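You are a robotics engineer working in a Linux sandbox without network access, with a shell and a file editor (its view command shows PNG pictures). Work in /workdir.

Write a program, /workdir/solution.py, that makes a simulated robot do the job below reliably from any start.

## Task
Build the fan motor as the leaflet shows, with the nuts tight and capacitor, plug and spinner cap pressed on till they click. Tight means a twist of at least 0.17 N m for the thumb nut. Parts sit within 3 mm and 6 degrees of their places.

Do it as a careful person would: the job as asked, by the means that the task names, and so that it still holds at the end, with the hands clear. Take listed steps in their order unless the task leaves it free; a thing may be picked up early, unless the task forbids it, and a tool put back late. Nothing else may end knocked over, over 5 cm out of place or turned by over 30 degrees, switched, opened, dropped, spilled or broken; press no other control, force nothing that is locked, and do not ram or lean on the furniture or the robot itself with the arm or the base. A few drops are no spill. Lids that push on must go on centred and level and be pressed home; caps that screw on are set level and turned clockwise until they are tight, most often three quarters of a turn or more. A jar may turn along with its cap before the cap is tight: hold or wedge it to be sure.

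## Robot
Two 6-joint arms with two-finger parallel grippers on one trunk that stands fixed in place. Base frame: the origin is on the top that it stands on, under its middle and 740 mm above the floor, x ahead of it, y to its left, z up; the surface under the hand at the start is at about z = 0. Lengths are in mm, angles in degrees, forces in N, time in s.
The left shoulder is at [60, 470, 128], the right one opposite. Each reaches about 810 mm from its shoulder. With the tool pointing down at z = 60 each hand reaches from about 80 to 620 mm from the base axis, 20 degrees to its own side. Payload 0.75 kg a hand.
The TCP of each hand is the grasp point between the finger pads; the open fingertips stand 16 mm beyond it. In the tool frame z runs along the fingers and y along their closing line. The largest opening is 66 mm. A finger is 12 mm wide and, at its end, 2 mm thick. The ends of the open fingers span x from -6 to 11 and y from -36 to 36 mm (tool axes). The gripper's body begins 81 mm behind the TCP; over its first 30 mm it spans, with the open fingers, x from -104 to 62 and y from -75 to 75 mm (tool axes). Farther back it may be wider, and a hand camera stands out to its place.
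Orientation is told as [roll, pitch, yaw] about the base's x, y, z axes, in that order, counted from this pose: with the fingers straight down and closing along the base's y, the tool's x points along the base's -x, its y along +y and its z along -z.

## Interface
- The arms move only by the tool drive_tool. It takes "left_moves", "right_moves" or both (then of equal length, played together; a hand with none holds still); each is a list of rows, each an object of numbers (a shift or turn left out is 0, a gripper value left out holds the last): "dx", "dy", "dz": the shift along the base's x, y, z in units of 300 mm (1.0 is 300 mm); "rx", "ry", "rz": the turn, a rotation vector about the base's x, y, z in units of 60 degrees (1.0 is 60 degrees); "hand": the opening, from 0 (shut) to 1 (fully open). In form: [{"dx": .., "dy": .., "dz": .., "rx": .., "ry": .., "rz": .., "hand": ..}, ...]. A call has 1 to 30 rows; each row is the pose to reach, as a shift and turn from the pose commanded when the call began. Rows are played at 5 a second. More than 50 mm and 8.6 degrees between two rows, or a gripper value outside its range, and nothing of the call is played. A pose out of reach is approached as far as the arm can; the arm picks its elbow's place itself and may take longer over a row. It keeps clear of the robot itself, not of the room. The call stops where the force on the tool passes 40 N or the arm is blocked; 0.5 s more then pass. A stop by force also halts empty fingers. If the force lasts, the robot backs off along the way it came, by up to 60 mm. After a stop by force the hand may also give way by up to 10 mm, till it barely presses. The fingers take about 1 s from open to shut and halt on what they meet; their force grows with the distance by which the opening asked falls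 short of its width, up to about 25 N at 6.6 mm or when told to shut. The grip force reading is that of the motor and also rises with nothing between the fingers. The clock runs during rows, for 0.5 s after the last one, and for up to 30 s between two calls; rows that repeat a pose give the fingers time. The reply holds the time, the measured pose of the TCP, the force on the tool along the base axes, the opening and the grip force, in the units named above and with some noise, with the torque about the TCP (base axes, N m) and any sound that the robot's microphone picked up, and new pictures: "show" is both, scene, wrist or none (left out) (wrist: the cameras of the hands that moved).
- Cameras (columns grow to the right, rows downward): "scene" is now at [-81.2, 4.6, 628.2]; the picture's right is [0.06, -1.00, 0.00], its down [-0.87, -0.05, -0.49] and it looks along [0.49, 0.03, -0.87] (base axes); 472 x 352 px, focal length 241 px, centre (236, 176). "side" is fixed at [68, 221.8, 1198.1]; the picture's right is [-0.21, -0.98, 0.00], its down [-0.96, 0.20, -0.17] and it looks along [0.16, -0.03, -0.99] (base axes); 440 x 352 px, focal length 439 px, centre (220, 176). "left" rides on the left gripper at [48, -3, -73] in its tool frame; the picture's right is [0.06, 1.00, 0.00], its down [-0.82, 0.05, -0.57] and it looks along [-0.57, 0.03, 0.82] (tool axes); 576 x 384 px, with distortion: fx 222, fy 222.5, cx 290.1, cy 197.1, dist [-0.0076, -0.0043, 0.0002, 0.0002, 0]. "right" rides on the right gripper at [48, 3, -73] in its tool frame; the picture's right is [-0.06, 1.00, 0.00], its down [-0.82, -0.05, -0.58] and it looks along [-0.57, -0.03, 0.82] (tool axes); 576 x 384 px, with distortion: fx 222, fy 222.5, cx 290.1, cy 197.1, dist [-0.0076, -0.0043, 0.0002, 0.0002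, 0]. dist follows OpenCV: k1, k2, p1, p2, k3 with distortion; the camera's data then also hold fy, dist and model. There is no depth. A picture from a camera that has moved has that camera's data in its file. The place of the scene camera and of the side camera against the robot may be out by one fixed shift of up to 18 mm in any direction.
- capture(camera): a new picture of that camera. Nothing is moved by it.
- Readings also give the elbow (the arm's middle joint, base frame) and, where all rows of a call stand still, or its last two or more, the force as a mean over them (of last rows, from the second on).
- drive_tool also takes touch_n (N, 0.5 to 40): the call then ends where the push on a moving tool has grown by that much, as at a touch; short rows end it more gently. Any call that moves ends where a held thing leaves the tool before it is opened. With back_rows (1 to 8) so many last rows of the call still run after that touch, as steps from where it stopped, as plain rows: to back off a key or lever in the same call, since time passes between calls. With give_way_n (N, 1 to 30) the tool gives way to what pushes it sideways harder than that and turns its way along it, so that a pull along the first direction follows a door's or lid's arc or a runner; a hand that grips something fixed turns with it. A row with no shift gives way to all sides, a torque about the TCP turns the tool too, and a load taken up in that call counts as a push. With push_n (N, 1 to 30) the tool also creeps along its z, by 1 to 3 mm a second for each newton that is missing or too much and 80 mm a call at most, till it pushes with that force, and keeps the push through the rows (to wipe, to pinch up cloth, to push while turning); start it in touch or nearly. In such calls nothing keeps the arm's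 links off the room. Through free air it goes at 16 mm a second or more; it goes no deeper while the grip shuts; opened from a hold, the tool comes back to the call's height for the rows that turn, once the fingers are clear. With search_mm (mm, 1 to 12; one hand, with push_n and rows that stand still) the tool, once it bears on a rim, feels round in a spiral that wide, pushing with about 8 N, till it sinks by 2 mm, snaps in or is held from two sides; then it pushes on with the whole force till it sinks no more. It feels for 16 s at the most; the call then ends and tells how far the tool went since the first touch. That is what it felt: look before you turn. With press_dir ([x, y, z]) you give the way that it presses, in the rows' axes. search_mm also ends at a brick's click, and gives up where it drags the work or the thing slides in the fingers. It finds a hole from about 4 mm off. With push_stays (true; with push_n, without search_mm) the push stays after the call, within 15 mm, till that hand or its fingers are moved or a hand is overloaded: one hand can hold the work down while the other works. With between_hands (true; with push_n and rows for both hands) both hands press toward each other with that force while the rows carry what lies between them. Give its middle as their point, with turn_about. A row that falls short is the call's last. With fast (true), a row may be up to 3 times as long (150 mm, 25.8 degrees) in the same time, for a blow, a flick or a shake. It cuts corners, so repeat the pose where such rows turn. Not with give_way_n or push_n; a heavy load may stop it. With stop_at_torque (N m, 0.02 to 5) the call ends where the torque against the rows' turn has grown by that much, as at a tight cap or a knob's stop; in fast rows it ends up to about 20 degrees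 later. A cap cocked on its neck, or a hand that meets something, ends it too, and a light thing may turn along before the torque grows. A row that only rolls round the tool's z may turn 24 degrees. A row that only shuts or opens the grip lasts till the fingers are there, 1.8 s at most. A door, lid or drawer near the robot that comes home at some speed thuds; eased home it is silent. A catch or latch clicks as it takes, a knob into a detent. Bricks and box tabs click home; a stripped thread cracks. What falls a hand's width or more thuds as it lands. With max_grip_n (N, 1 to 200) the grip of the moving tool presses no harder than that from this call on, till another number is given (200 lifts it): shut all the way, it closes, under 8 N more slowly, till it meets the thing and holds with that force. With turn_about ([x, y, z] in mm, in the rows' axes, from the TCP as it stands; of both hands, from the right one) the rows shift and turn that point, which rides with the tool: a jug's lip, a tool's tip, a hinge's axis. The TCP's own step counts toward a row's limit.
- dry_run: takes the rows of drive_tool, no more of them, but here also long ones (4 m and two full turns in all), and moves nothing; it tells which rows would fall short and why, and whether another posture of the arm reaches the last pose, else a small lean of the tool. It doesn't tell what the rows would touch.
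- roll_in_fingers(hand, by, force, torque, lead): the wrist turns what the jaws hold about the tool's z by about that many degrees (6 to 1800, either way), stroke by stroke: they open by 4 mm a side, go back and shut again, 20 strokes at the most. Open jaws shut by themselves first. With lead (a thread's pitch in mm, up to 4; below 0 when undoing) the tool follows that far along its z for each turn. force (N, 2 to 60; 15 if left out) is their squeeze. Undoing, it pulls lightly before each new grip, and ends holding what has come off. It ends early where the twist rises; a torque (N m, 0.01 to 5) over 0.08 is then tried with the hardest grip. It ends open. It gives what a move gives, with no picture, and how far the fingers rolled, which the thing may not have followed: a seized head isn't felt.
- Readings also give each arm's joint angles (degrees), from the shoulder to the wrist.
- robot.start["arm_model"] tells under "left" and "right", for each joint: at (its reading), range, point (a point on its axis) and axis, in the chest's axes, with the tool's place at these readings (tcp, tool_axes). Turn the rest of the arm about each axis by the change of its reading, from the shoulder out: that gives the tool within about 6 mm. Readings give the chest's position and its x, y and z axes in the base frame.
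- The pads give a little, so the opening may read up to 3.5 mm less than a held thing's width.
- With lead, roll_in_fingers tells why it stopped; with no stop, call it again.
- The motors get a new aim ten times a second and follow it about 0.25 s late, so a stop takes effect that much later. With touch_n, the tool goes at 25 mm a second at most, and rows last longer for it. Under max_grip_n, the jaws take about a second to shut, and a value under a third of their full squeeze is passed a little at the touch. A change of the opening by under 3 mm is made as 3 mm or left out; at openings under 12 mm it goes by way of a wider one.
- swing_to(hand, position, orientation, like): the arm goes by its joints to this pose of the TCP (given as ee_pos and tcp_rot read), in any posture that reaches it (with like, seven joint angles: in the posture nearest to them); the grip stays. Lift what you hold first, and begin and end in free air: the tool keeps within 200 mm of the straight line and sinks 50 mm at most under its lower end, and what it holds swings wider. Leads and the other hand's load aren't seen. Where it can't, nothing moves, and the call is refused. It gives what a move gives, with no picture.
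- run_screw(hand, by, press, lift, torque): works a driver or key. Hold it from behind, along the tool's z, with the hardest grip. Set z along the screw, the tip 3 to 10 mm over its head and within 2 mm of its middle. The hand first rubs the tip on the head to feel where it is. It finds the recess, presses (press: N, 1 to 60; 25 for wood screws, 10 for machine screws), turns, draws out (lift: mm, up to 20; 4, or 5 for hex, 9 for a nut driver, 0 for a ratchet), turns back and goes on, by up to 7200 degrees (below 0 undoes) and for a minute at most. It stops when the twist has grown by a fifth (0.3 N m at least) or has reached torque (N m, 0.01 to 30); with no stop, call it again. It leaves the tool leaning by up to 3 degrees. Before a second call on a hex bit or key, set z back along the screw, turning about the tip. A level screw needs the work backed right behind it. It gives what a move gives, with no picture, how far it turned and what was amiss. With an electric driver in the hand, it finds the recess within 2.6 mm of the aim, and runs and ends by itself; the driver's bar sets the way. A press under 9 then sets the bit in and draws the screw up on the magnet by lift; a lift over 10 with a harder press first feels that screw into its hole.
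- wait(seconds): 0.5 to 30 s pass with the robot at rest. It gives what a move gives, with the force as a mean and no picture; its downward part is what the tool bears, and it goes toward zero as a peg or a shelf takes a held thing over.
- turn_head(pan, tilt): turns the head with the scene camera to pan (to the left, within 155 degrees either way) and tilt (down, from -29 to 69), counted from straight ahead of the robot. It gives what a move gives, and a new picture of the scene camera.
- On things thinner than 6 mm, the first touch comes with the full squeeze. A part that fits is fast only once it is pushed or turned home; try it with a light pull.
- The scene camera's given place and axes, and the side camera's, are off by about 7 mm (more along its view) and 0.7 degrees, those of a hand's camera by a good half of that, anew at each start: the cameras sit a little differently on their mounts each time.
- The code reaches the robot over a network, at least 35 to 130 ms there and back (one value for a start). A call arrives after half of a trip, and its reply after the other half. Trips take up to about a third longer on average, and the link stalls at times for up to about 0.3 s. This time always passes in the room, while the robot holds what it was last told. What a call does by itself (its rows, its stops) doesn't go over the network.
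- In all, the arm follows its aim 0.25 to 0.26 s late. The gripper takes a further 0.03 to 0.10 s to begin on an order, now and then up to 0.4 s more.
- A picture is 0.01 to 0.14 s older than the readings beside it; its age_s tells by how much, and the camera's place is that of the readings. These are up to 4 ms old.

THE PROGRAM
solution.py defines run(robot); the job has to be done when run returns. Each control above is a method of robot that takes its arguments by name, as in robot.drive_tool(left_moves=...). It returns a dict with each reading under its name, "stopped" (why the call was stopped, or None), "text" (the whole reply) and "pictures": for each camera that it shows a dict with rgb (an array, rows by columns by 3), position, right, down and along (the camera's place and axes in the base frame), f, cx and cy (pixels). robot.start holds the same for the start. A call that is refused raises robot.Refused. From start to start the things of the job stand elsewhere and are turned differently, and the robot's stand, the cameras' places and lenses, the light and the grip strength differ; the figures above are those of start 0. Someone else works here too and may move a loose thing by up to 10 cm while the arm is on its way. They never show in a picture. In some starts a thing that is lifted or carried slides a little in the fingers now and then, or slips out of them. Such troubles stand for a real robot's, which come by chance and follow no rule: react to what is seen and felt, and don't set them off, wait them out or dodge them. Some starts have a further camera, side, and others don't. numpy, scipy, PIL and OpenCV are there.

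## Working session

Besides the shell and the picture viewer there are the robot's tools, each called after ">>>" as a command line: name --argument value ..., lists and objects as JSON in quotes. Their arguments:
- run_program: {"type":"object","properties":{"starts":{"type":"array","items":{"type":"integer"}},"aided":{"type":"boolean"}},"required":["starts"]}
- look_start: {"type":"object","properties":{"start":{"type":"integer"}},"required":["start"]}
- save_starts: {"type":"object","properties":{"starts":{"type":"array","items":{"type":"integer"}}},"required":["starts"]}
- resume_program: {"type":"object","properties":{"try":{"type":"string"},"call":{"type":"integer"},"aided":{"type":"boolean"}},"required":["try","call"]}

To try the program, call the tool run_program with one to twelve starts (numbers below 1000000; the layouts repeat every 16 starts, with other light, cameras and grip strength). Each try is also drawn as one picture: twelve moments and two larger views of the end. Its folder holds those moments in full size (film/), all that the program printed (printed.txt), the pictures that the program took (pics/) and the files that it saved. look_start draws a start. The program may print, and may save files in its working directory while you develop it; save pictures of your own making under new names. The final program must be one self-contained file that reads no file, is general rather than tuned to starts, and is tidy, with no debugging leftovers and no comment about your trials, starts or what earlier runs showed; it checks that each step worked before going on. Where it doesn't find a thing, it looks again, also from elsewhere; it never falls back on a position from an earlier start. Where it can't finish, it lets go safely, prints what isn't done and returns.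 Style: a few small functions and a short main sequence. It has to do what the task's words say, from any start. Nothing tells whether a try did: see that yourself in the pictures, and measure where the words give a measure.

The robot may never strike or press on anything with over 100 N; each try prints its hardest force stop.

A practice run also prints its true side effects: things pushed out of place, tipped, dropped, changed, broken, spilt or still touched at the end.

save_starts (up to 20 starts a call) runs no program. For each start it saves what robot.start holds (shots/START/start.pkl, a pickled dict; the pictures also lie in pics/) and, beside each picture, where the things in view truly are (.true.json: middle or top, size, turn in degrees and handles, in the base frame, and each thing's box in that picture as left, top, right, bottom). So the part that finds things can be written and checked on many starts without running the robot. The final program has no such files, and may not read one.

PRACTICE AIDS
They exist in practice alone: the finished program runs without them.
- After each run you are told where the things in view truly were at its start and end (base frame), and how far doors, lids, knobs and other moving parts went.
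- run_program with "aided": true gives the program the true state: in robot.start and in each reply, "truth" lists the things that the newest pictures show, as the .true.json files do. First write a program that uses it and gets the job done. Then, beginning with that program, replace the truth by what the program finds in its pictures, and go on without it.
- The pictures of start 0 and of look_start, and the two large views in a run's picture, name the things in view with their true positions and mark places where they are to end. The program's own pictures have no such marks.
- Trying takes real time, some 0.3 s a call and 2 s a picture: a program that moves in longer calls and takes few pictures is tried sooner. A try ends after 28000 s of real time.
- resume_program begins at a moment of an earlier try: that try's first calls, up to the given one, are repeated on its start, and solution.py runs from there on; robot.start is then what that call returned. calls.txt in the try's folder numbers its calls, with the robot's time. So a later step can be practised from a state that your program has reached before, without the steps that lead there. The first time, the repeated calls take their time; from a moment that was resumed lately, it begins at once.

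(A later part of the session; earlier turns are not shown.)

```bash
cd /workdir; cat src/i_bench.py src/j_handle.py
```

```text
# ---------------------------------------------------------------- the bench and what lies on it

def hand_pose(x, y, z, yaw=0, tilt=0):
    return shift(x, y, z) @ turn(Z, yaw) @ turn(Y, -tilt) @ FINGERS_DOWN


PARKED = {'left': hand_pose(250, 420, 260, -20), 'right': hand_pose(250, -400, 260, 20)}
OVERVIEW = {
    'left': ((310, 170, 220, 0, 5), (310, 30, 210, 0, 10), (160, 20, 210, 0, 0), (240, 90, 210, -90, 10),
             (290, 230, 210, -90, 20), (330, 190, 210, -180, 0), (280, 90, 210, 80, 0), (150, 170, 220, 0, -10),
             (260, 340, 220, 0, -5), (330, 500, 220, 0, 0)),
    'right': ((320, -260, 220, 0, 5), (150, -220, 220, 0, -10), (300, -200, 210, -80, 0), (300, -60, 210, 0, 10),
              (230, 20, 210, 45, 25), (270, 30, 210, 85, 25), (320, -50, 210, 130, 15)),
}
SURE, LIKELY = 0.6, 0.48
TABLE = (30, -480), (640, 720)
LOOKS = np.array([turn(Y, tilt) @ FINGERS_DOWN @ shift(-8, 0, -away) for away in (85, 130, 190) for tilt in (0, 20, -20)])

# The paints that give some kinds away, and the inner and outer radius of the ring that these paints fill.
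LARGE_KINDS = (((IMPELLER,), ('blue',), 0, 84), ((YOKE,), ('iron', 'black', 'grey'), 39, 54),
               ((SHIELD,), ('grey', 'steel', 'white'), 45, 54), ((ROTOR,), ('steel', 'grey', 'iron'), 0, 21))
SMALL_KINDS = (((RED_POLE, YELLOW_POLE), ('red', 'copper'), 0, 12), ((YELLOW_POLE, NUT, SPACER), ('brass', 'yellow'), 0, 9),
               ((BEARING, PLUG, CAP, CAPACITOR, COLLAR), ('white', 'grey', 'steel', 'black', 'iron'), 0, 15))


class Bench:
    """The two arms, and what is known of the table: fixed things, built-in parts, loose parts and other clutter."""

    def __init__(self, robot, needed):
        self.left, self.right = self.arms = Arm(robot, 'left'), Arm(robot, 'right')
        self.needed, self.working = collections.Counter(needed), self.left
        self.fixed, self.leaflets, self.built, self.loose, self.clutter, self.bumps = {}, [], [], [], 160, 0

    def things(self, but=None):
        return [*self.fixed.items(), *[(part.kind, part.at) for part in self.leaflets + self.built + self.loose if part is not but]]

    def near(self, spot, but=None):
        """The known things close enough to a spot to hide it or show behind it."""
        return [(kind, at) for kind, at in self.things(but) if np.linalg.norm((at[:3, 3] - spot)[:2]) < kind.radius + 70]

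    def relief(self, but=None):
        return Relief([MAST] + self.things(but), self.clutter)

    def ground(self):
        return Relief([*self.fixed.items(), *[(part.kind, part.at) for part in self.built]])

    def missing(self):
        return self.needed - collections.Counter(part.kind for part in self.loose + self.built + [arm.load for arm in self.arms] if part)

    def go(self, arm, goal, **options):
        """Takes a hand to a pose over whatever is in the way, or may have been put there; the other hand makes room."""
        if arm is not self.working:
            self.go(self.working, PARKED[self.working.side])
            self.working = arm
        tallest = max(kind.corners[:, 2].max() for kind in [RED_POLE, *self.missing(), *[part.kind for part in self.loose]])
        if arm.drive(route(arm, goal, self.relief(), tallest + 25 + 50 * self.bumps), **options):
            self.bumps += 1
            arm.move(shift(z=30) @ arm.tool)
            raise Mishap('the hand met something on its way')

    def look(self, arm, goal, **options):
        self.go(arm, goal, show='wrist', **options)
        return seen_by(arm)

    def look_at(self, spot, views):
        """A close view of a spot, from another side than the views that there are."""
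        relief, choices = self.relief(), []
        tools = shift(*spot[:2], 12) @ YAWS[:, None] @ LOOKS
        rays = apply(tools.reshape(-1, 4, 4), self.left.mount[:3, 3]) - (spot + 12 * Z)
        sight = spot + 12 * Z + rays[:, None] * np.linspace(0.15, 0.8, 14)[:, None]
        cost = np.linalg.norm(rays, axis=1) / 60 + 2 * np.any(relief.under(sight) > sight[..., 2].clip(70), axis=1)
        cost += 3 * (relief.under(tools[..., :3, 3], 75) > tools[..., 2, 3] - 2 * TIP).ravel()
        for view in close_views(views, spot):
            cost += 3 * (1 - np.linalg.norm(unit(rays) - unit(view.at[:3, 3] - spot), axis=1) / 0.45).clip(0)
        for arm in self.arms:
            total = cost + costs(arm, tools @ shift(z=10), 66, relief).ravel() + 1.5 * (arm is not self.working)
            choices.append((total.min(), arm, tools.reshape(-1, 4, 4)[total.argmin()]))
        total, arm, tool = min(choices, key=lambda choice: choice[0])
        return [self.look(arm, tool, opening=66)] if np.isfinite(total) else []

    def look_closer(self, spots, views):
        """More views, till each spot shows in two close ones."""
        views, waiting = list(views), [spot for spot in spots for _ in range(2)]
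        while waiting:
            arm = self.working
            spot = waiting.pop(np.argmin([np.linalg.norm(spot - arm.tool[:3, 3]) + 900 * (arm.sign * spot[1] < -40) for spot in waiting]))
            if len(close_views(views, spot)) < 2:
                views += self.look_at(spot, views)
        return views

    def overview(self):
        """Views of the whole table, from a little elsewhere each time."""
        views, aside = [], shift(*RANDOM.uniform(-20, 20, 2) * bool(self.fixed), 30 * bool(self.built))
        for arm in sorted(self.arms, key=lambda arm: arm.sign):
            views += [self.look(arm, aside @ hand_pose(*place), opening=66) for place in OVERVIEW[arm.side]]
            arm.white = np.median([view.table for view in views if view.arm is arm], axis=0)
        for view in views:
            view.table = view.table_colour(view.arm.white)
        return views

    def survey(self):
        """Looks the whole table over for the parts that are missing or in doubt."""
        views = self.overview()
        if not self.fixed:
            self.fixed = Calibration(self.arms, views).places
            self.leaflets = [Part(LEAFLET, at) for at in Hints(views, self.things(), (340, -800), TABLE[1], 4).leaflets()]
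        self.loose = [part for part in self.loose if part.quality > SURE]
        hints = Hints(views, self.things(), *TABLE)
        self.take_stock(hints, views, LARGE_KINDS)
        self.clutter = hints.heights()
        spots = itertools.islice(hints.spots(self.missing_paints(), 0, 12), self.missing().total() + 6)
        views = self.look_closer(spots, views)
        hints = Hints(views, self.things(), *TABLE)
        self.take_stock(hints, views, LARGE_KINDS + SMALL_KINDS)
        self.clutter = hints.heights()

    def take_inventory(self):
        """Surveys the table till all parts are known, as one may be moved meanwhile; doubtful ones get another look."""
        for _ in range(3):
            self.survey()
            for part in [part for part in self.loose if part.quality < SURE]:
                self.loose.remove(part)
                self.search(part.middle * [1, 1, 0])
            log('INVENTORY', len(self.loose), 'missing', [kind.name for kind in self.missing()])
            if not self.missing():
                return

    def search(self, spot):
        """Looks around a spot for the parts that have gone missing."""
        views = self.look_at(spot, [])
        low, high = np.maximum(spot[:2] - 150, TABLE[0]), np.minimum(spot[:2] + 150, TABLE[1])
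        for around in ([], [spot + 85 * quarter[:3, 0] for quarter in QUARTERS]):
            for place in around:
                views += self.look_at(place, views)
            hints = Hints(views, self.things(), low, high)
            views = self.look_closer(itertools.islice(hints.spots(self.missing_paints(), 0, 12), 2), views)
            self.take_stock(Hints(views, self.things(), low, high), views, LARGE_KINDS + SMALL_KINDS)
            if not self.missing():
                return

    def missing_paints(self):
        return {paint for kinds, paints, _, _ in LARGE_KINDS + SMALL_KINDS if set(kinds) & set(self.missing()) for paint in paints}

    def take_stock(self, hints, views, groups):
        """Adds the missing parts of these groups that the views show."""
        ground, leaflets = self.ground(), Relief([(part.kind, part.at) for part in self.leaflets])
        for part in self.loose:
            hints.forget(part.kind, part.at)
        found = []
        for kinds, *marks in groups:
            wanted = collections.Counter({kind: self.missing()[kind] for kind in kinds})
            for spot in itertools.islice(hints.spots(*marks), wanted.total() + 6):
                if not +wanted:
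                    break
                parts = [part for part in recognise(kinds, views, spot, ground, self.near(spot))
                         if part.quality > LIKELY and leaflets.under(part.middle) < 30]
                log('  spot', spot[:2], *[f'{p.kind.name} q {p.quality:.2f} ev {p.evidence:.0f} {p.middle.round()} t{angle_between(p.at[:3, 2], Z):.0f};' for p in parts[:2]])
                if parts and (parts[0].quality > SURE + 0.05 or any(map(parts[0].overlaps, found))):
                    hints.forget(parts[0].kind, parts[0].at)
                    wanted[parts[0].kind] -= parts[0].quality > SURE
                found += parts
        found = [part for part in found if all(part.evidence > 0.75 * other.evidence for other in found if part.overlaps(other))]
        for part in sorted(found, key=lambda part: -part.quality - np.log(abs(part.evidence))):
            if self.missing()[part.kind] and not any(map(part.overlaps, self.loose)):
                self.loose.append(part)
                hints.forget(part.kind, part.at)


def seen_by(arm):
    pictures = arm.reply['pictures'] or arm.robot.capture(camera=arm.side)['pictures']
    return View(arm, pictures[arm.side])


def close_views(views, spot):
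    near = [view for view in views if np.linalg.norm(view.at[:3, 3] - spot) < 235 and view.shows(spot + 15 * DIRECTIONS[70::5]).all()]
    return best_views(near, spot, 15, 2) if near else []


# ---------------------------------------------------------------- picking up and putting down

SPARE_OPENINGS = np.array([SPARE_OPENING, 15, 22])


def swung(degrees, slide=0):
    """In the tool's axes, a turn about the line between the finger pads, and a slide along the fingers."""
    return shift(*PADS + slide * Z) @ turn(Y, degrees) @ shift(*-PADS)


def pick_costs(arm, kind, at, relief):
    """What it costs to take a part with each of its grips, and the pose, among those that look alike, to take it at."""
    grips = GRIPS[kind]
    table = costs(arm, (at @ kind.alike)[:, None] @ grips.holds, grips.widths + SPARE_OPENING, relief)
    return table.min(axis=0) + grips.costs, at @ kind.alike[table.argmin(axis=0)]


def best_put(bench, arm, kind, holds, widths, extras, relief, near):
    """The best way to set a part down for the left hand from one of these holds, each with its extra cost: the
    whole cost, the hold's number and the part's pose. If it is laid on its side, standing it up is part of the cost."""
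    def best(places, onward):
        table = costs(arm, places[:, None] @ holds, widths + SPARE_OPENING, relief) + onward[:, None] + extras
        place, hold = np.unravel_index(table.argmin(), table.shape)
        return table.min(), hold, places[place]

    rests, upright = resting(kind)
    spots, onward = free_spots({arm, bench.left}, relief, np.linalg.norm(apply(rests[0], kind.hull)[:, :2], axis=1).max(), near)
    places, onward = (spots[:, None] @ YAWS).reshape(-1, 1, 4, 4) @ rests, onward.repeat(len(YAWS))[:, None]
    stood = best(places[:, upright].reshape(-1, 4, 4), onward.repeat(upright.sum()))
    grips = Grips(*(column[GRIPS[kind].halfway] for column in GRIPS[kind]))
    if stood[0] < extras.min() + 5.5 or not len(grips.holds):
        return stood
    tables = np.array([costs(other, places[:, :, None] @ grips.holds, grips.widths + SPARE_OPENING, relief) for other in bench.arms])
    standing = (tables + onward[..., None])[:, :, upright].min(axis=(1, 2), keepdims=True) + grips.costs
    onward = onward + 4 + (tables + standing).min(axis=(0, 3))
    kept = np.isfinite(onward) & ~upright & (relief.settle(kind, places)[..., 2, 3] < places[..., 2, 3] + 0.5)
    return min(stood, best(places[kept], onward[kept]), key=lambda put: put[0]) if kept.any() else stood


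def refit(bench, part, view):
    """Updates a loose part from a close view; a part that doesn't show there is lost."""
    def tracked(at):
        rested = ground.settle(part.kind, at, 2 * part.leans)
        prior = stiffness((3, 3, mm), (degrees, degrees, 6), lever=at[:3, :3] @ part.kind.middle)
        return track(part.kind, view, rested if abs((rested - at)[2, 3]) < 3.5 else at, prior, bench.near(part.middle, part))

    ground, (mm, degrees) = bench.ground(), (1, 3) if part.leans else (0.5, 0.5)
    seen, *twins = [tracked(part.at @ twin) for twin in [np.eye(4), *part.kind.twins]]
    log('   refit', part.kind.name, 'q %.2f' % seen.quality, np.array([twin.quality for twin in twins]), difference(seen.at, part.at) * DEG)
    dump(view, [(part.kind, seen.at)], 'refit')
    twin = max(twins, key=lambda twin: twin.quality, default=seen)
    if twin.quality > max(seen.quality + 0.04, LIKELY):
        part.at = twin.at
        raise Mishap(f'the {part.kind.name} lies the other way round')
    if seen.quality < 0.42:
        bench.loose.remove(part)
        raise Mishap(f'the {part.kind.name} is no longer where it was', part.middle)
    part.at = seen.at


def check_hold(bench, arm, view):
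    """Measures how the part lies in the fingers, where it may have swung or slid: a little or, failing that, far.
    The rotor, when it is seen along its shaft, shows too little of its depth and must be tried at many angles."""
    load, endwise = arm.load, arm.load.kind is ROTOR and arm.gap < 15
    expected, slides = view.tool @ load.at, (0, -3.5, 3.5, -7, 7)
    prior = stiffness((1.5, 0.4, 0.1 if endwise else 1), (3, 5, 1.5), view.tool, apply(view.tool, PADS) - expected[:3, 3])
    foot = apply(expected, load.kind.hull)[:, 2].min()
    others = view.hand[:2] + [(kind, at) for kind, at in bench.near(expected[:3, 3]) if apply(at, kind.hull)[:, 2].max() > foot]
    stages = (((np.arange(-12, 13, 1.5), (0,)), ((0, -6, 6), (6, -6, -12, -20))) if endwise else
              (((0, -10, 10), slides), ((-22, 22, -36, 36), slides)))
    fits = []
    for stage in stages:
        for degrees, slide in itertools.product(*stage):
            fitted = fit(load.kind, [view], view.tool @ swung(degrees, slide) @ load.at, prior, others, masked=False)
            fits.append((fitted.share * (1 - min(0.2, degrees ** 2 / 700 + abs(slide) / 20)), fitted))
        best = max(fits, key=lambda pair: pair[0])[1]
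        if best.share > 0.3:
            break
    log('   hold', load.kind.name, 'gap %.1f len %.0f' % (arm.gap, best.length), np.array([best.share]), difference(inverse(view.tool) @ best.at, load.at) * DEG, off_truth(apply(best.at, load.kind.middle)))
    dump(view, [(load.kind, best.at)], 'hold', others)
    if best.share > 0.2:
        load.at = inverse(view.tool) @ best.at


def pick(bench, arm, part, hold, width):
    """Takes a loose part, with the tool at a pose given in the part's axes, and lifts it."""
    opening = roomy(arm, part.at @ hold, width + SPARE_OPENINGS, bench.relief(but=part))
    for _ in range(3):
        before = part.middle
        refit(bench, part, bench.look(arm, part.at @ hold @ shift(z=-APPROACH), opening=opening))
        if np.linalg.norm(part.middle - before) < 4:
            break
    goal = part.at @ hold
    if not arm.feel(goal):
        arm.trim(goal, PADS, 0.9)
    log('   at grip', difference(inverse(goal) @ arm.tool, np.eye(4)) * DEG, 'push', arm.push)
    if np.linalg.norm((arm.tool - goal)[:3, 3]) < 4:
        arm.grip(0)
    log('   gripped gap %.1f (width %.1f) force %.1f' % (arm.gap, width, arm.reply[arm.side + '_finger_force']))
    if not 0.82 * width - 4 < arm.gap < width + 2:
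        arm.shunned.append(goal)
        let_go(arm, opening)
        bench.loose.remove(part)
        raise Mishap(f'the fingers missed the {part.kind.name}', part.middle)
    bench.loose.remove(part)
    at = inverse(arm.tool) @ part.at
    arm.load, arm.held_gap, arm.fetched_from = Part(part.kind, shift(y=-apply(at @ hold, PADS)[1]) @ at), arm.gap, part.at
    arm.move(shift(z=35) @ arm.tool, speed=60, show='wrist')
    check_hold(bench, arm, seen_by(arm))


def let_go(arm, opening):
    """Opens the hand and draws it back; gives the view from there."""
    arm.load = None
    arm.grip(max(opening, arm.gap))
    arm.move(arm.tool @ shift(z=-APPROACH), speed=70, show='wrist')
    return seen_by(arm)


def put_down(bench, arm):
    """Sets the part in a hand down on a free spot that the left hand reaches, or else where it came from. It may
    come down a little askew, and right itself."""
    load, width, relief, askew = arm.load, arm.gap + 2, bench.relief(), np.array([0, -3, 3, -6, 6])
    holds = np.array([inverse(load.at) @ swung(degrees) for degrees in askew])
    cost, best, place = best_put(bench, arm, load.kind, holds, width, np.abs(askew) * (0.3 + load.kind.mass), relief, arm.tool[:3, 3] * [1, 1, 0])
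    place = place if np.isfinite(cost) else arm.fetched_from
    log('  put', load.kind.name, 'cost', cost, 'at', place[:3, 3], 'axis', place[:3, 2])
    set_down(bench, arm, place, swung(askew[best]), roomy(arm, place @ holds[best], width + SPARE_OPENINGS, relief))


def set_down(bench, arm, place, swing, opening):
    load = arm.load
    check_hold(bench, arm, bench.look(arm, shift(z=18) @ place @ inverse(load.at) @ swing))
    goal = place @ inverse(load.at) @ swing
    arm.move(shift(z=5) @ goal, speed=50)
    arm.touch(shift(z=-8) @ goal, 6, 12)
    log('   down', difference(arm.tool @ load.at, place) * DEG, 'push', arm.push)
    part = Part(load.kind, shift(*(apply(arm.tool, load.middle) - apply(place, load.kind.middle))[:2]) @ place)
    bench.loose.append(part)
    refit(bench, part, let_go(arm, opening))


# A plan gives its cost, the arm, the part, the pose to take it at, the grip, and whether it can then go straight in.
Plan = collections.namedtuple('Plan', 'cost arm part at grip direct')


def moving_plans(bench, part, relief):
    """For each arm, the best way to take a part and set it down elsewhere."""
    grips = GRIPS[part.kind]
    for arm in bench.arms:
        picking, poses = pick_costs(arm, part.kind, part.at, relief)
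        some = np.union1d(np.argsort(picking)[:40], np.flatnonzero(grips.halfway | (grips.leans > 125)))
        some = some[np.isfinite(picking[some])]
        if len(some):
            cost, best, _ = best_put(bench, arm, part.kind, grips.holds[some], grips.widths[some], picking[some], relief, part.middle * [1, 1, 0])
            yield Plan(3 + cost, arm, part, poses[some[best]], some[best], False)


def best_plan(bench, parts, fitting):
    """The best way to get one of these parts nearer its place, given what it costs to fit it with each grip."""
    plans, reliefs = [], [bench.relief(but=part) for part in parts]
    for part, relief in zip(parts, reliefs):
        picking, poses = pick_costs(bench.left, part.kind, part.at, relief)
        best = np.argmin(picking + fitting)
        plans.append(Plan(picking[best] + fitting[best], bench.left, part, poses[best], best, True))
    for part, relief in zip(parts, reliefs):
        if min(plan.cost for plan in plans) > 4 + 2 * (len(plans) > len(parts)):
            plans += moving_plans(bench, part, relief)
    log(' plans', np.array([plan.cost for plan in plans]))
    return min(plans, key=lambda plan: plan.cost)


def carry_out(bench, plan):
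    grips, plan.part.at = GRIPS[plan.part.kind], plan.at
    log(' plan', plan.part.kind.name, plan.part.middle, 'direct' if plan.direct else 'move', plan.arm.side, 'cost %.1f lean %.0f width %.0f tool tilt %.0f' % (plan.cost, grips.leans[plan.grip], grips.widths[plan.grip], angle_between((plan.at @ grips.holds[plan.grip])[:3, 2], -Z)))
    pick(bench, plan.arm, plan.part, grips.holds[plan.grip], grips.widths[plan.grip])
    if not plan.direct:
        put_down(bench, plan.arm)


def fetch(bench, kind, place, lean):
    """Gets a part into the left hand, held so that it can go to its place with the hand leaning no more than so
    many degrees. A part that is out of reach or lies on its side is first set down nearer or upright."""
    grips = GRIPS[kind]
    fitting = costs(bench.left, (place @ kind.alike)[:, None] @ grips.holds, grips.widths + 7, bench.relief()).min(axis=0)
    fitting = np.where(grips.leans <= lean, fitting + grips.leans / 12, np.inf)
    log(' fitting', fitting.min(), grips.leans[fitting.argmin()], grips.widths[fitting.argmin()], grips.costs[fitting.argmin()])
    if not np.isfinite(fitting.min()):
        raise Unfinished(f'the hand has no room to fit the {kind.name}')
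    for _ in range(5):
        if not any(part.kind is kind for part in bench.loose):
            bench.take_inventory()
        parts = [part for part in bench.loose if part.kind is kind]
        if not parts:
            raise Unfinished(f'no {kind.name} was found')
        parts = [part for part in parts if part.overlaps(Part(kind, place))] or parts
        plan = best_plan(bench, parts, fitting - fitting.min())
        if not np.isfinite(plan.cost):
            bench.loose.remove(plan.part)
            raise Mishap(f'the hand has no room to take the {kind.name}', plan.part.middle)
        carry_out(bench, plan)
        if plan.direct:
            return
    raise Mishap(f'the {kind.name} could not be brought within reach')
```

```bash
cd /workdir; cat src/k_build.py src/l_finish.py; cat tools/devlog.py
```

```text
# ---------------------------------------------------------------- bringing a part to its place

# A step gives the part, its place on the base, the built-in part that guides it, how far above its place it meets
# rims, below what height it counts as in, and how far the hand may lean.
Step = collections.namedtuple('Step', 'kind place guide rims slack lean', defaults=(3, 15))
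STEPS = [
    Step(BEARING, shift(z=24.1), None, [4], 5.5, 0),
    Step(YOKE, shift(z=40.1), None, [67.9]),
    *[Step(kind, turn(Z, angle) @ shift(32.6, 0, 28.6), YOKE, [37.5, 26.1], lean=8)
      for kind, angle in ((RED_POLE, 90), (RED_POLE, 270), (YELLOW_POLE, 0), (YELLOW_POLE, 180))],
    Step(ROTOR, shift(z=24.1), BEARING, [42, 28.8, 9], 4.5),
    Step(SPACER, shift(z=70.1), ROTOR, [96, 46.6]),
    Step(BEARING, shift(z=84.1), ROTOR, [82, 32.6]),
    Step(SHIELD, shift(z=66.1), None, [41.9], 2),
    *[Step(NUT, quarter @ shift(STUD, STUD, 97.2), None, [10.8], 7.5, 8) for quarter in QUARTERS],
    Step(PLUG, shift(0, 85, 24.1), None, [9], 7.5, 8),
    Step(CAPACITOR, shift(0, -85, 24.1), None, [8.5], 7, 8),
    Step(COLLAR, shift(z=116.7), None, [49.4]),
    Step(IMPELLER, shift(z=126.7), None, [39.4]),
    Step(CAP, shift(z=154.2), None, [11.9], 7, 8),
]
# Where to try a part, along the tool's x and y from where its place is seen. The camera is least sure along x.
PECKS = ((0, 0), (-1.1, 0), (1.1, 0), (-0.5, 0.8), (-0.5, -0.8), (-2, 0), (0, 0), (2, 0), (0.5, 1.2), (0.5, -1.2))


def drift(bench, view):
    """The small move that takes the motor from where it is kept to where this view shows it."""
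    base = bench.fixed[BASE]
    others = [(kind, at) for kind, at in view.hand + bench.near(base[:3, 3]) if kind is not BASE]
    fitted = fit(BASE, [view], base, stiffness(0.7, 0.18, lever=view.at[:3, 3] - base[:3, 3]), others)
    log('   base share %.2f len %.0f' % (fitted.share, fitted.length), difference(fitted.at, base) * DEG)
    dump(view, [(BASE, fitted.at)], 'base', others)
    return fitted.at @ inverse(base)


def beside(bench, part, view, moved):
    """What may hide a built-in part in a view that shows the motor moved by so much."""
    return view.hand + [(kind, moved @ at) for kind, at in bench.near(part.middle, part)]


def place_of(bench, step):
    """Where a step's part belongs, going by how its guide sits."""
    guide = next((part for part in bench.built if part.kind is step.guide), None)
    if not guide:
        return bench.fixed[BASE] @ step.place
    nominal = bench.fixed[BASE] @ next(other.place for other in STEPS if other.kind is step.guide)
    leaning = onto(Z, guide.at[:3, 2]) if step.guide is ROTOR else np.eye(4)
    foot = np.r_[guide.at[:2, 3], nominal[2, 3]]
    return shift(*foot) @ leaning @ shift(*-nominal[:3, 3]) @ bench.fixed[BASE] @ step.place


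def over(arm, place, height):
    """The tool's pose that has the part in the hand so far above a place."""
    return place @ shift(z=height) @ inverse(arm.load.at)


def height_over(arm, place):
    return (inverse(place) @ arm.tool @ arm.load.at)[2, 3]


def sight(bench, step, view):
    """Measures the hold, the motor and the guide in one view, and gives the step's place as that view has it."""
    check_hold(bench, bench.left, view)
    moved = drift(bench, view)
    for guide in [part for part in bench.built if part.kind is step.guide is not BEARING]:
        seen = fit(guide.kind, [view], moved @ guide.at, stiffness(0.3, 0.4), beside(bench, guide, view, moved))
        log('   guide', guide.kind.name, 'share %.2f len %.0f' % (seen.share, seen.length), difference(seen.at, moved @ guide.at) * DEG, 'lean %.1f' % angle_between(seen.at[:3, 2], moved[:3, 2]), off_truth(apply(seen.at, guide.kind.middle)))
        dump(view, [(guide.kind, seen.at)], 'guide', beside(bench, guide, view, moved))
        guide.at = inverse(moved) @ seen.at
    return moved @ place_of(bench, step)


def aim(bench, step):
    """Brings the part in the left hand over its place, turned as suits the arm best, and gives that place."""
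    arm, place, height = bench.left, place_of(bench, step), max(step.rims[0], 78 * (step.kind is SHIELD)) + 12
    tools = place @ step.kind.alike @ inverse(arm.load.at)
    spare = arm.solve(shift(z=height + 3) @ tools)[1]
    awkward = costs(arm, tools, arm.gap + 8, bench.relief()).clip(0, 50) + (10 - spare).clip(0) / 5 + 20 * tools[:, 2, 2]
    arm.load.at = arm.load.at @ inverse(step.kind.alike[awkward.argmin()])
    for _ in range(3):
        goal = over(arm, place, height)
        place = sight(bench, step, bench.look(arm, goal))
        if np.linalg.norm((over(arm, place, height) - goal)[:3, 3]) < 2:
            break
    return place


def dip(arm, place, rim):
    """Lowers the part in the hand a little past a rim by the shoulder alone, whose moves scatter least and press
    lightly. Tells whether the part got past."""
    ready = arm.chain(arm.dipped(arm.solve(over(arm, place, rim))[0], -3))[0]
    if not arm.feel(ready):
        arm.trim(ready, arm.load.at[:3, 3], 0.45)
        log('  over rim', rim, off_place(arm, place))
        arm.drive([arm.dipped(arm.joints, height_over(arm, place) - rim + 7)], 10, True)
    log('  dipped', rim, off_place(arm, place))
    return height_over(arm, place) < rim - 2


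def sink(arm, place, slack):
    """Lowers the part in the hand along its guide, till it is in or stops twice in one place."""
    last = np.inf
    while slack < height_over(arm, place) < last - 1.5:
        aside, last = (inverse(place) @ arm.tool @ arm.load.at)[:2, 3], height_over(arm, place)
        arm.touch(over(arm, place @ shift(*aside * 0.6), -6), 8, 15)
        log('  sunk', off_place(arm, place))


def lower(bench, step):
    """Lowers the part in the left hand to its place, as far as it goes once it is past the rims, and gives that
    place. Where it bears on a rim, it is lifted and tried again a little aside."""
    arm, place, rims = bench.left, aim(bench, step), step.rims
    for peck in PECKS:
        aside = shift(*arm.tool[:2, :2] @ peck) @ place
        if all(dip(arm, aside, rim) for rim in rims):
            sink(arm, aside, step.slack)
        height = height_over(arm, place)
        rims = [rim for rim in step.rims if rim < height + 5]
        log(' PECK', step.kind.name, peck, 'height %.1f' % height, 'IN' if height < step.slack or not rims else 'blocked %.1f' % (height - rims[0]))
        if height < step.slack or not rims:
            return place
        arm.move(shift(z=max(rims[0] - height, 0) + 7) @ arm.tool, speed=30, show='wrist')
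        place = sight(bench, step, seen_by(arm))
    arm.move(shift(z=step.rims[0] + 15 - height_over(arm, place)) @ arm.tool, speed=40)
    raise Mishap(f'the {step.kind.name} would not go in')


# ---------------------------------------------------------------- making a part sit

CLICKING = PLUG, CAPACITOR, CAP


def fingertips_at(tool, spot, middle=PADS[0]):
    """A tool pose, shifted so that its fingertips come to a spot."""
    return shift(*spot - apply(tool, np.array([middle, 0, TIP]))) @ tool


def press(arm, goal, forces):
    """Pushes toward a tool pose, harder each time, till something clicks."""
    for force in forces:
        if not arm.clicked:
            arm.touch(goal, force, 8)
            log('  pressed', force, 'short by %.1f' % (arm.tool - goal)[2, 3], 'push', arm.push, arm.reply.get('heard'))


def tamp(arm, part, place, hold, width):
    """Pushes a part down with the fingertips, above where they held it. Gives its height over its place as felt."""
    top = np.r_[apply(hold, PADS)[:2], 28 if part.kind is PLUG else part.kind.corners[:, 2].max()]
    above = fingertips_at(arm.tool, apply(part.at, top + 5 * Z))
    home = shift(z=apply(place, top)[2] - apply(part.at, top + 5 * Z)[2]) @ above
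    arm.grip(2 if part.kind in (ROTOR, CAP) else max(width - 7, 12.5 * (part.kind is SPACER)))
    if not arm.feel(above):
        arm.trim(above, PADS, 0.6)
    arm.clicked = False
    press(arm, shift(z=-10) @ home, (22, 30) if part.kind in CLICKING else (6, 6))
    log('  TAMPED %.1f' % (arm.tool - home)[2, 3])
    return (arm.tool - home)[2, 3]


def square_up(bench, place):
    """Closes the fingers on a bearing that lies on the rim of its seat, across their last grip, to centre it."""
    arm = bench.left
    tools = np.array([fingertips_at(place @ quarter @ FINGERS_DOWN, apply(place, 6 * Z)) for quarter in QUARTERS])
    goal = tools[np.argmin(costs(arm, tools, 40, bench.relief()).clip(0, 50) + 60 * np.abs(tools[:, :, 1] @ arm.tool[:, 1]).round())]
    goal = drift(bench, bench.look(arm, goal @ shift(z=-APPROACH), opening=40)) @ goal
    if not arm.feel(goal):
        arm.trim(goal, PADS, 0.35)
        arm.grip(27)
    log('  SQUARED', difference(inverse(goal) @ arm.tool, np.eye(4)) * DEG, 'gap %.1f' % arm.gap)


def screw_on(arm, place):
    """Runs a nut down its stud in long strokes of the wrist with a light grip, then tightens it slowly with a hard
    one. Tells whether it came tight. The fingers take it high, which keeps the hand above the rotor's shaft."""
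    down = False
    for stroke in range(12):
        arm.grip(33)
        arm.roll(30 if down else 160)
        goal = fingertips_at(onto(arm.tool[:3, 2], -place[:3, 2]) @ arm.tool, apply(place, 10.5 * Z), 0.5)
        if not stroke and arm.feel(goal):
            return False
        arm.trim(goal, PADS, 0.8)
        arm.grip(0 if down else 19.5)
        log('   gripped', (arm.tool - goal)[:3, 3], 'gap %.1f force %.1f' % (arm.gap, arm.reply['left_finger_force']), arm.reply['left_wrist_torque'], arm.reply['left_ft_force'])
        stopped = arm.roll(-25, 10, stop_at_torque=0.25) if down else arm.roll(-160, stop_at_torque=0.08)
        log('  ROLLED', 'slow' if down else 'fast', apply(inverse(place) @ arm.tool, [0.5, 0, TIP]), 'roll %.1f gap %.1f' % (arm.joints[5], arm.gap), arm.reply['left_wrist_torque'], arm.reply['left_ft_force'], arm.reply.get('heard'), off_truth(apply(place, NUT.middle)))
        if stopped and down:
            return 'torque' in arm.reply['stopped']
        down = stopped
    return False


def misfit(part, place):
    """How far a part is from its place: mm to the side, mm in height, and degrees of tilt."""
    x, y, z = (inverse(place) @ part.at)[:3, 3]
    return np.array([np.hypot(x, y), abs(z), angle_between(part.at[:3, 2], place[:3, 2])])


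def sits(part, place):
    return part.quality > 0.4 and all(misfit(part, place) < (2, 2.5, 4.5))


def inspect(bench, step, view, height):
    """A step's part as a view shows it, at its place or hung up above it, and how that view has the motor moved.
    A part that is threaded on the shaft or a stud can only be off in height."""
    moved, place, threaded = drift(bench, view), place_of(bench, step), step.place[2, 3] > 70
    others, place = beside(bench, Part(step.kind, place), view, moved), moved @ place
    seated = stiffness((0.4, 0.4, 3), (0.7, 0.7, 5)) if threaded or step.kind is ROTOR else stiffness((2, 2, 0.3), 4)
    parts = [track(step.kind, view, place, seated, others, 1.5, 4)]
    if not sits(parts[0], place) or height > 3:
        for z in (height, *step.rims):
            parts.append(track(step.kind, view, place @ shift(z=z), seated if threaded else stiffness((2, 2, 1.5), 5), others))
    part = max(parts, key=lambda part: part.quality + 0.05 * (part is parts[0]))
    log(' SEEN', step.kind.name, 'released at %.1f' % height, np.array([p.quality for p in parts]), difference(inverse(place) @ part.at, np.eye(4)) * DEG, 'sits' if sits(part, place) else 'OFF', off_truth(part.middle))
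    dump(view, [(step.kind, part.at)], 'built', others)
    return part, moved


def finish(bench, step, hold, width):
    """Lets go of a part that was lowered to its place, and works on it till it is seen to sit there, or heard or
    felt to where that is surer, and is fast if it has to be. A part that won't is left as a loose one."""
    arm, kind, place = bench.left, step.kind, place_of(bench, step)
    opening = roomy(arm, place @ hold, width + np.array([5, 9, 14]), bench.relief())
    height = (inverse(place) @ arm.tool @ inverse(hold))[2, 3]
    done = arm.clicked if kind in CLICKING else kind not in (ROTOR, NUT)
    for tries in range(4, -1, -1):
        part, moved = inspect(bench, step, let_go(arm, opening), height)
        kept = Part(kind, inverse(moved) @ part.at, part.quality)
        if done and (kind in (ROTOR, *CLICKING) or sits(kept, place)):
            bench.built.append(kept if sits(kept, place) else Part(kind, place))
            return
        if not tries or part.quality < 0.4 or any(misfit(kept, place) > (5, 100, 14)):
            break
        if kind is NUT:
            done, height = screw_on(arm, moved @ place), 0
        elif step is STEPS[0]:
            square_up(bench, place)
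        else:
            height = tamp(arm, part, moved @ place, hold, width)
            done = arm.clicked if kind in CLICKING else kind is not ROTOR or abs(height) < 3
    if kind is NUT and not tries:
        raise Unfinished('a thumb nut does not come tight')
    if kept.quality > LIKELY:
        bench.loose.append(kept)
    raise Mishap(f'the {kind.name} does not sit in its place', kept.middle)


def build(bench, step):
    arm = bench.left
    fetch(bench, step.kind, place_of(bench, step), step.lean)
    part, width, arm.clicked = arm.load, arm.gap + 2, False
    try:
        place = lower(bench, step)
        if step.kind in CLICKING:
            press(arm, over(arm, place, -12), (14, 22))
    except Mishap as mishap:
        log('  mishap', mishap)
        if arm.load or not Part(part.kind, arm.tool @ part.at).overlaps(Part(part.kind, place_of(bench, step))):
            raise
    finish(bench, step, inverse(part.at), width)


# ---------------------------------------------------------------- the job

def prepare(bench, number):
    """Before a step, moves away the parts that the motor would be in the way of by the time they are needed."""
    base = bench.fixed[BASE]
    for part in [part for part in bench.loose if np.linalg.norm((part.middle - base[:3, 3])[:2]) < 170 and part.kind.radius < 40]:
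        needed = max(n for n, step in enumerate(STEPS) if step.kind is part.kind)
        relief = bench.relief(but=part)
        reliefs = [relief, Relief([(step.kind, base @ step.place) for step in STEPS[number:needed]], relief.heights)]
        now, later = (min(pick_costs(arm, part.kind, part.at, heights)[0].min() for arm in bench.arms) for heights in reliefs)
        if later > now + 3.5:
            plan = min(moving_plans(bench, part, relief), key=lambda plan: plan.cost)
            if np.isfinite(plan.cost):
                carry_out(bench, plan)


def empty_hands(bench):
    for arm in bench.arms:
        if arm.load:
            put_down(bench, arm)


def persist(bench, job, *arguments, tries=9):
    """Does a job. After a mishap it empties the hands, looks for what went missing and begins again."""
    mishap = None
    for _ in range(tries):
        try:
            if mishap and mishap.spot is not None and bench.missing():
                bench.search(mishap.spot * [1, 1, 0])
            empty_hands(bench)
            return job(bench, *arguments)
        except Mishap as latest:
            log('MISHAP', latest, latest.spot)
            mishap = latest
    raise Unfinished(str(mishap))


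def clear_away(bench):
    bench.go(bench.working, PARKED[bench.working.side])


# ---- dev only
import pickle as _pickle, time as _time, traceback as _tb, glob as _glob, os as _os
cv2.setNumThreads(1)
class Logged:
    def __init__(s, robot):
        global _R
        _R = s; s.r = robot; s.start = robot.start; s.Refused = robot.Refused; s.f = open('log.pkl', 'wb'); s.n = 0; s.t = robot.start.get('time_s', 0); s.dump('start', {}, robot.start)
    def dump(s, name, kw, o):
        o = dict(o); o['pictures'] = {k: {a: b for a, b in v.items() if a != 'rgb'} for k, v in o.get('pictures', {}).items()}
        _pickle.dump((name, kw, o), s.f); s.f.flush()
    def __getattr__(s, name):
        def call(**kw):
            o = getattr(s.r, name)(**kw); s.n += 1; s.dump(name, kw, o); s.t = o.get('time_s', s.t); s.last = o
            if o.get('stopped') and 'as much as was asked' not in o['stopped']: log('   STOP', o['stopped'][:170])
            return o
        return call
_LOG = open('dev.txt', 'w') if not globals().get('OFFLINE') else None
_R = None
def log(*a):
    print(*([f'[{_R.n} {_R.t:.0f}s]'] if _R else []), *a, file=_LOG, flush=True)
np.set_printoptions(precision=2, suppress=True, linewidth=220)
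DEG = np.array([1, 1, 1, 57.2958, 57.2958, 57.2958])
def _kinds(): return {k.name: k for k in globals().values() if isinstance(k, Kind)}
def state_of(bench):
    parts = lambda L: [(p.kind.name, p.at, p.quality, p.evidence) for p in L]
    return dict(arms=[{k: v for k, v in vars(a).items() if k not in ('robot', 'reply', 'load')} for a in bench.arms], working=bench.working.side,
                fixed={k.name: v for k, v in bench.fixed.items()}, leaflets=parts(bench.leaflets), built=parts(bench.built), loose=parts(bench.loose), clutter=np.uint16(bench.clutter))
def checkpoint(bench, tag, **more):
    import zlib
    open(f'cp_{_R.n}_{tag}.z', 'wb').write(zlib.compress(_pickle.dumps(dict(state_of(bench), t=_R.t, **more))))
def restored(robot, needed, path):
    import zlib
    d = _pickle.loads(zlib.decompress(open(path, 'rb').read())); K = _kinds(); b = Bench.__new__(Bench); b.needed = collections.Counter(needed); b.arms = []
    for v in d['arms']:
        a = Arm.__new__(Arm); vars(a).update(v); a.robot = robot; a.load = None; a.reply = dict(robot.start, pictures={}); b.arms.append(a)
    b.arms = tuple(b.arms); b.left, b.right = b.arms; b.working = b.left if d['working'] == 'left' else b.right
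    b.bumps = 0; b.fixed = {K[k]: v for k, v in d['fixed'].items() if k in K}; b.leaflets, b.built, b.loose = ([Part(K[p[0]], *p[1:]) for p in d.get(k, [])] for k in ('leaflets', 'built', 'loose')); b.clutter = np.float32(d['clutter'])
    return b, d
_ND = [0]
def dump(view, items, tag, others=None):
    if _R is None: return
    _ND[0] += 1; s, a = items[0]; sc = 3 if s.radius < 40 else 2 if s.radius < 80 else 1.25
    im = cv2.resize(cv2.convertScaleAbs(view.image[..., ::-1], alpha=1.25), None, fx=sc, fy=sc, interpolation=cv2.INTER_CUBIC)
    idx = view.outline(s, a, view.hand[:2] if others is None else others, False)[0]; uv = (view.project(apply(a, s.points[idx])) + 0.5) * sc - 0.5
    for u, v in uv.clip(-99, 9999): cv2.circle(im, (int(u * 16), int(v * 16)), 7, (0, 255, 0), -1, cv2.LINE_AA, 4)
    c = np.median(uv, axis=0) if len(uv) else np.array([288, 192]) * sc
    im = np.ascontiguousarray(cv2.getRectSubPix(im, (400, 400), tuple(np.float64(c.round().clip(0, 2000) + .5)))[::-1, ::-1])
    cv2.putText(im, f'{_R.n} {tag} {s.name}', (4, 16), 0, .55, (255, 255, 255), 2); cv2.imwrite(f'd_{_ND[0]:03d}_{tag}.jpg', im)
_FP = {0: [340.1, 102.3], 1: [340.1, 100.8], 2: [342.8, 91.7], 4: [330.0, 128.9], 5: [353.8, 350.1], 6: [337.8, 108.3], 7: [308.3, 173.9], 8: [312.6, 167.1], 9: [311.7, 168.6], 10: [344.0, 86.4], 11: [345.8, 78.7], 12: [345.6, 235.8], 13: [342.3, 94.2], 14: [396.1, 470.5], 15: [339.5, 245.5], 16: [342.1, 94.5], 17: [270.8, 104.9], 20: [322.2, 147.7], 21: [300.5, 291.8], 22: [329.9, 129.5], 24: [302.6, 183.9], 25: [306.1, 178.6], 26: [327.2, 137.7], 29: [340.7, 99.3], 30: [289.6, 22.1]}
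def which(robot): return min(_FP, key=lambda s: np.linalg.norm(np.subtract(_FP[s], robot.start["left_ee_pos"][:2]))) % 16
def off_place(arm, place): return f"{difference(inverse(place) @ arm.tool @ arm.load.at, np.eye(4)) * DEG} push {arm.push}"
def off_truth(point):
    T = (getattr(_R, 'last', None) or {}).get('truth') or []
    T = T.get('things', []) if isinstance(T, dict) else T
    if not T: return ''
    t = min(T, key=lambda t: np.linalg.norm(np.subtract(t.get('centre', t.get('top')), point)))
    return f"TRUE {np.subtract(t.get('centre', t.get('top')), point).round(1)} tilt {t.get('tilt')}"
SPOIL = [0]
def spoil(step):
    a = RANDOM.uniform(0, 6.28); log('   spoiled by', SPOIL[0] * np.array([np.cos(a), np.sin(a)])) if SPOIL[0] else None
    return shift(SPOIL[0] * np.cos(a), SPOIL[0] * np.sin(a))
```

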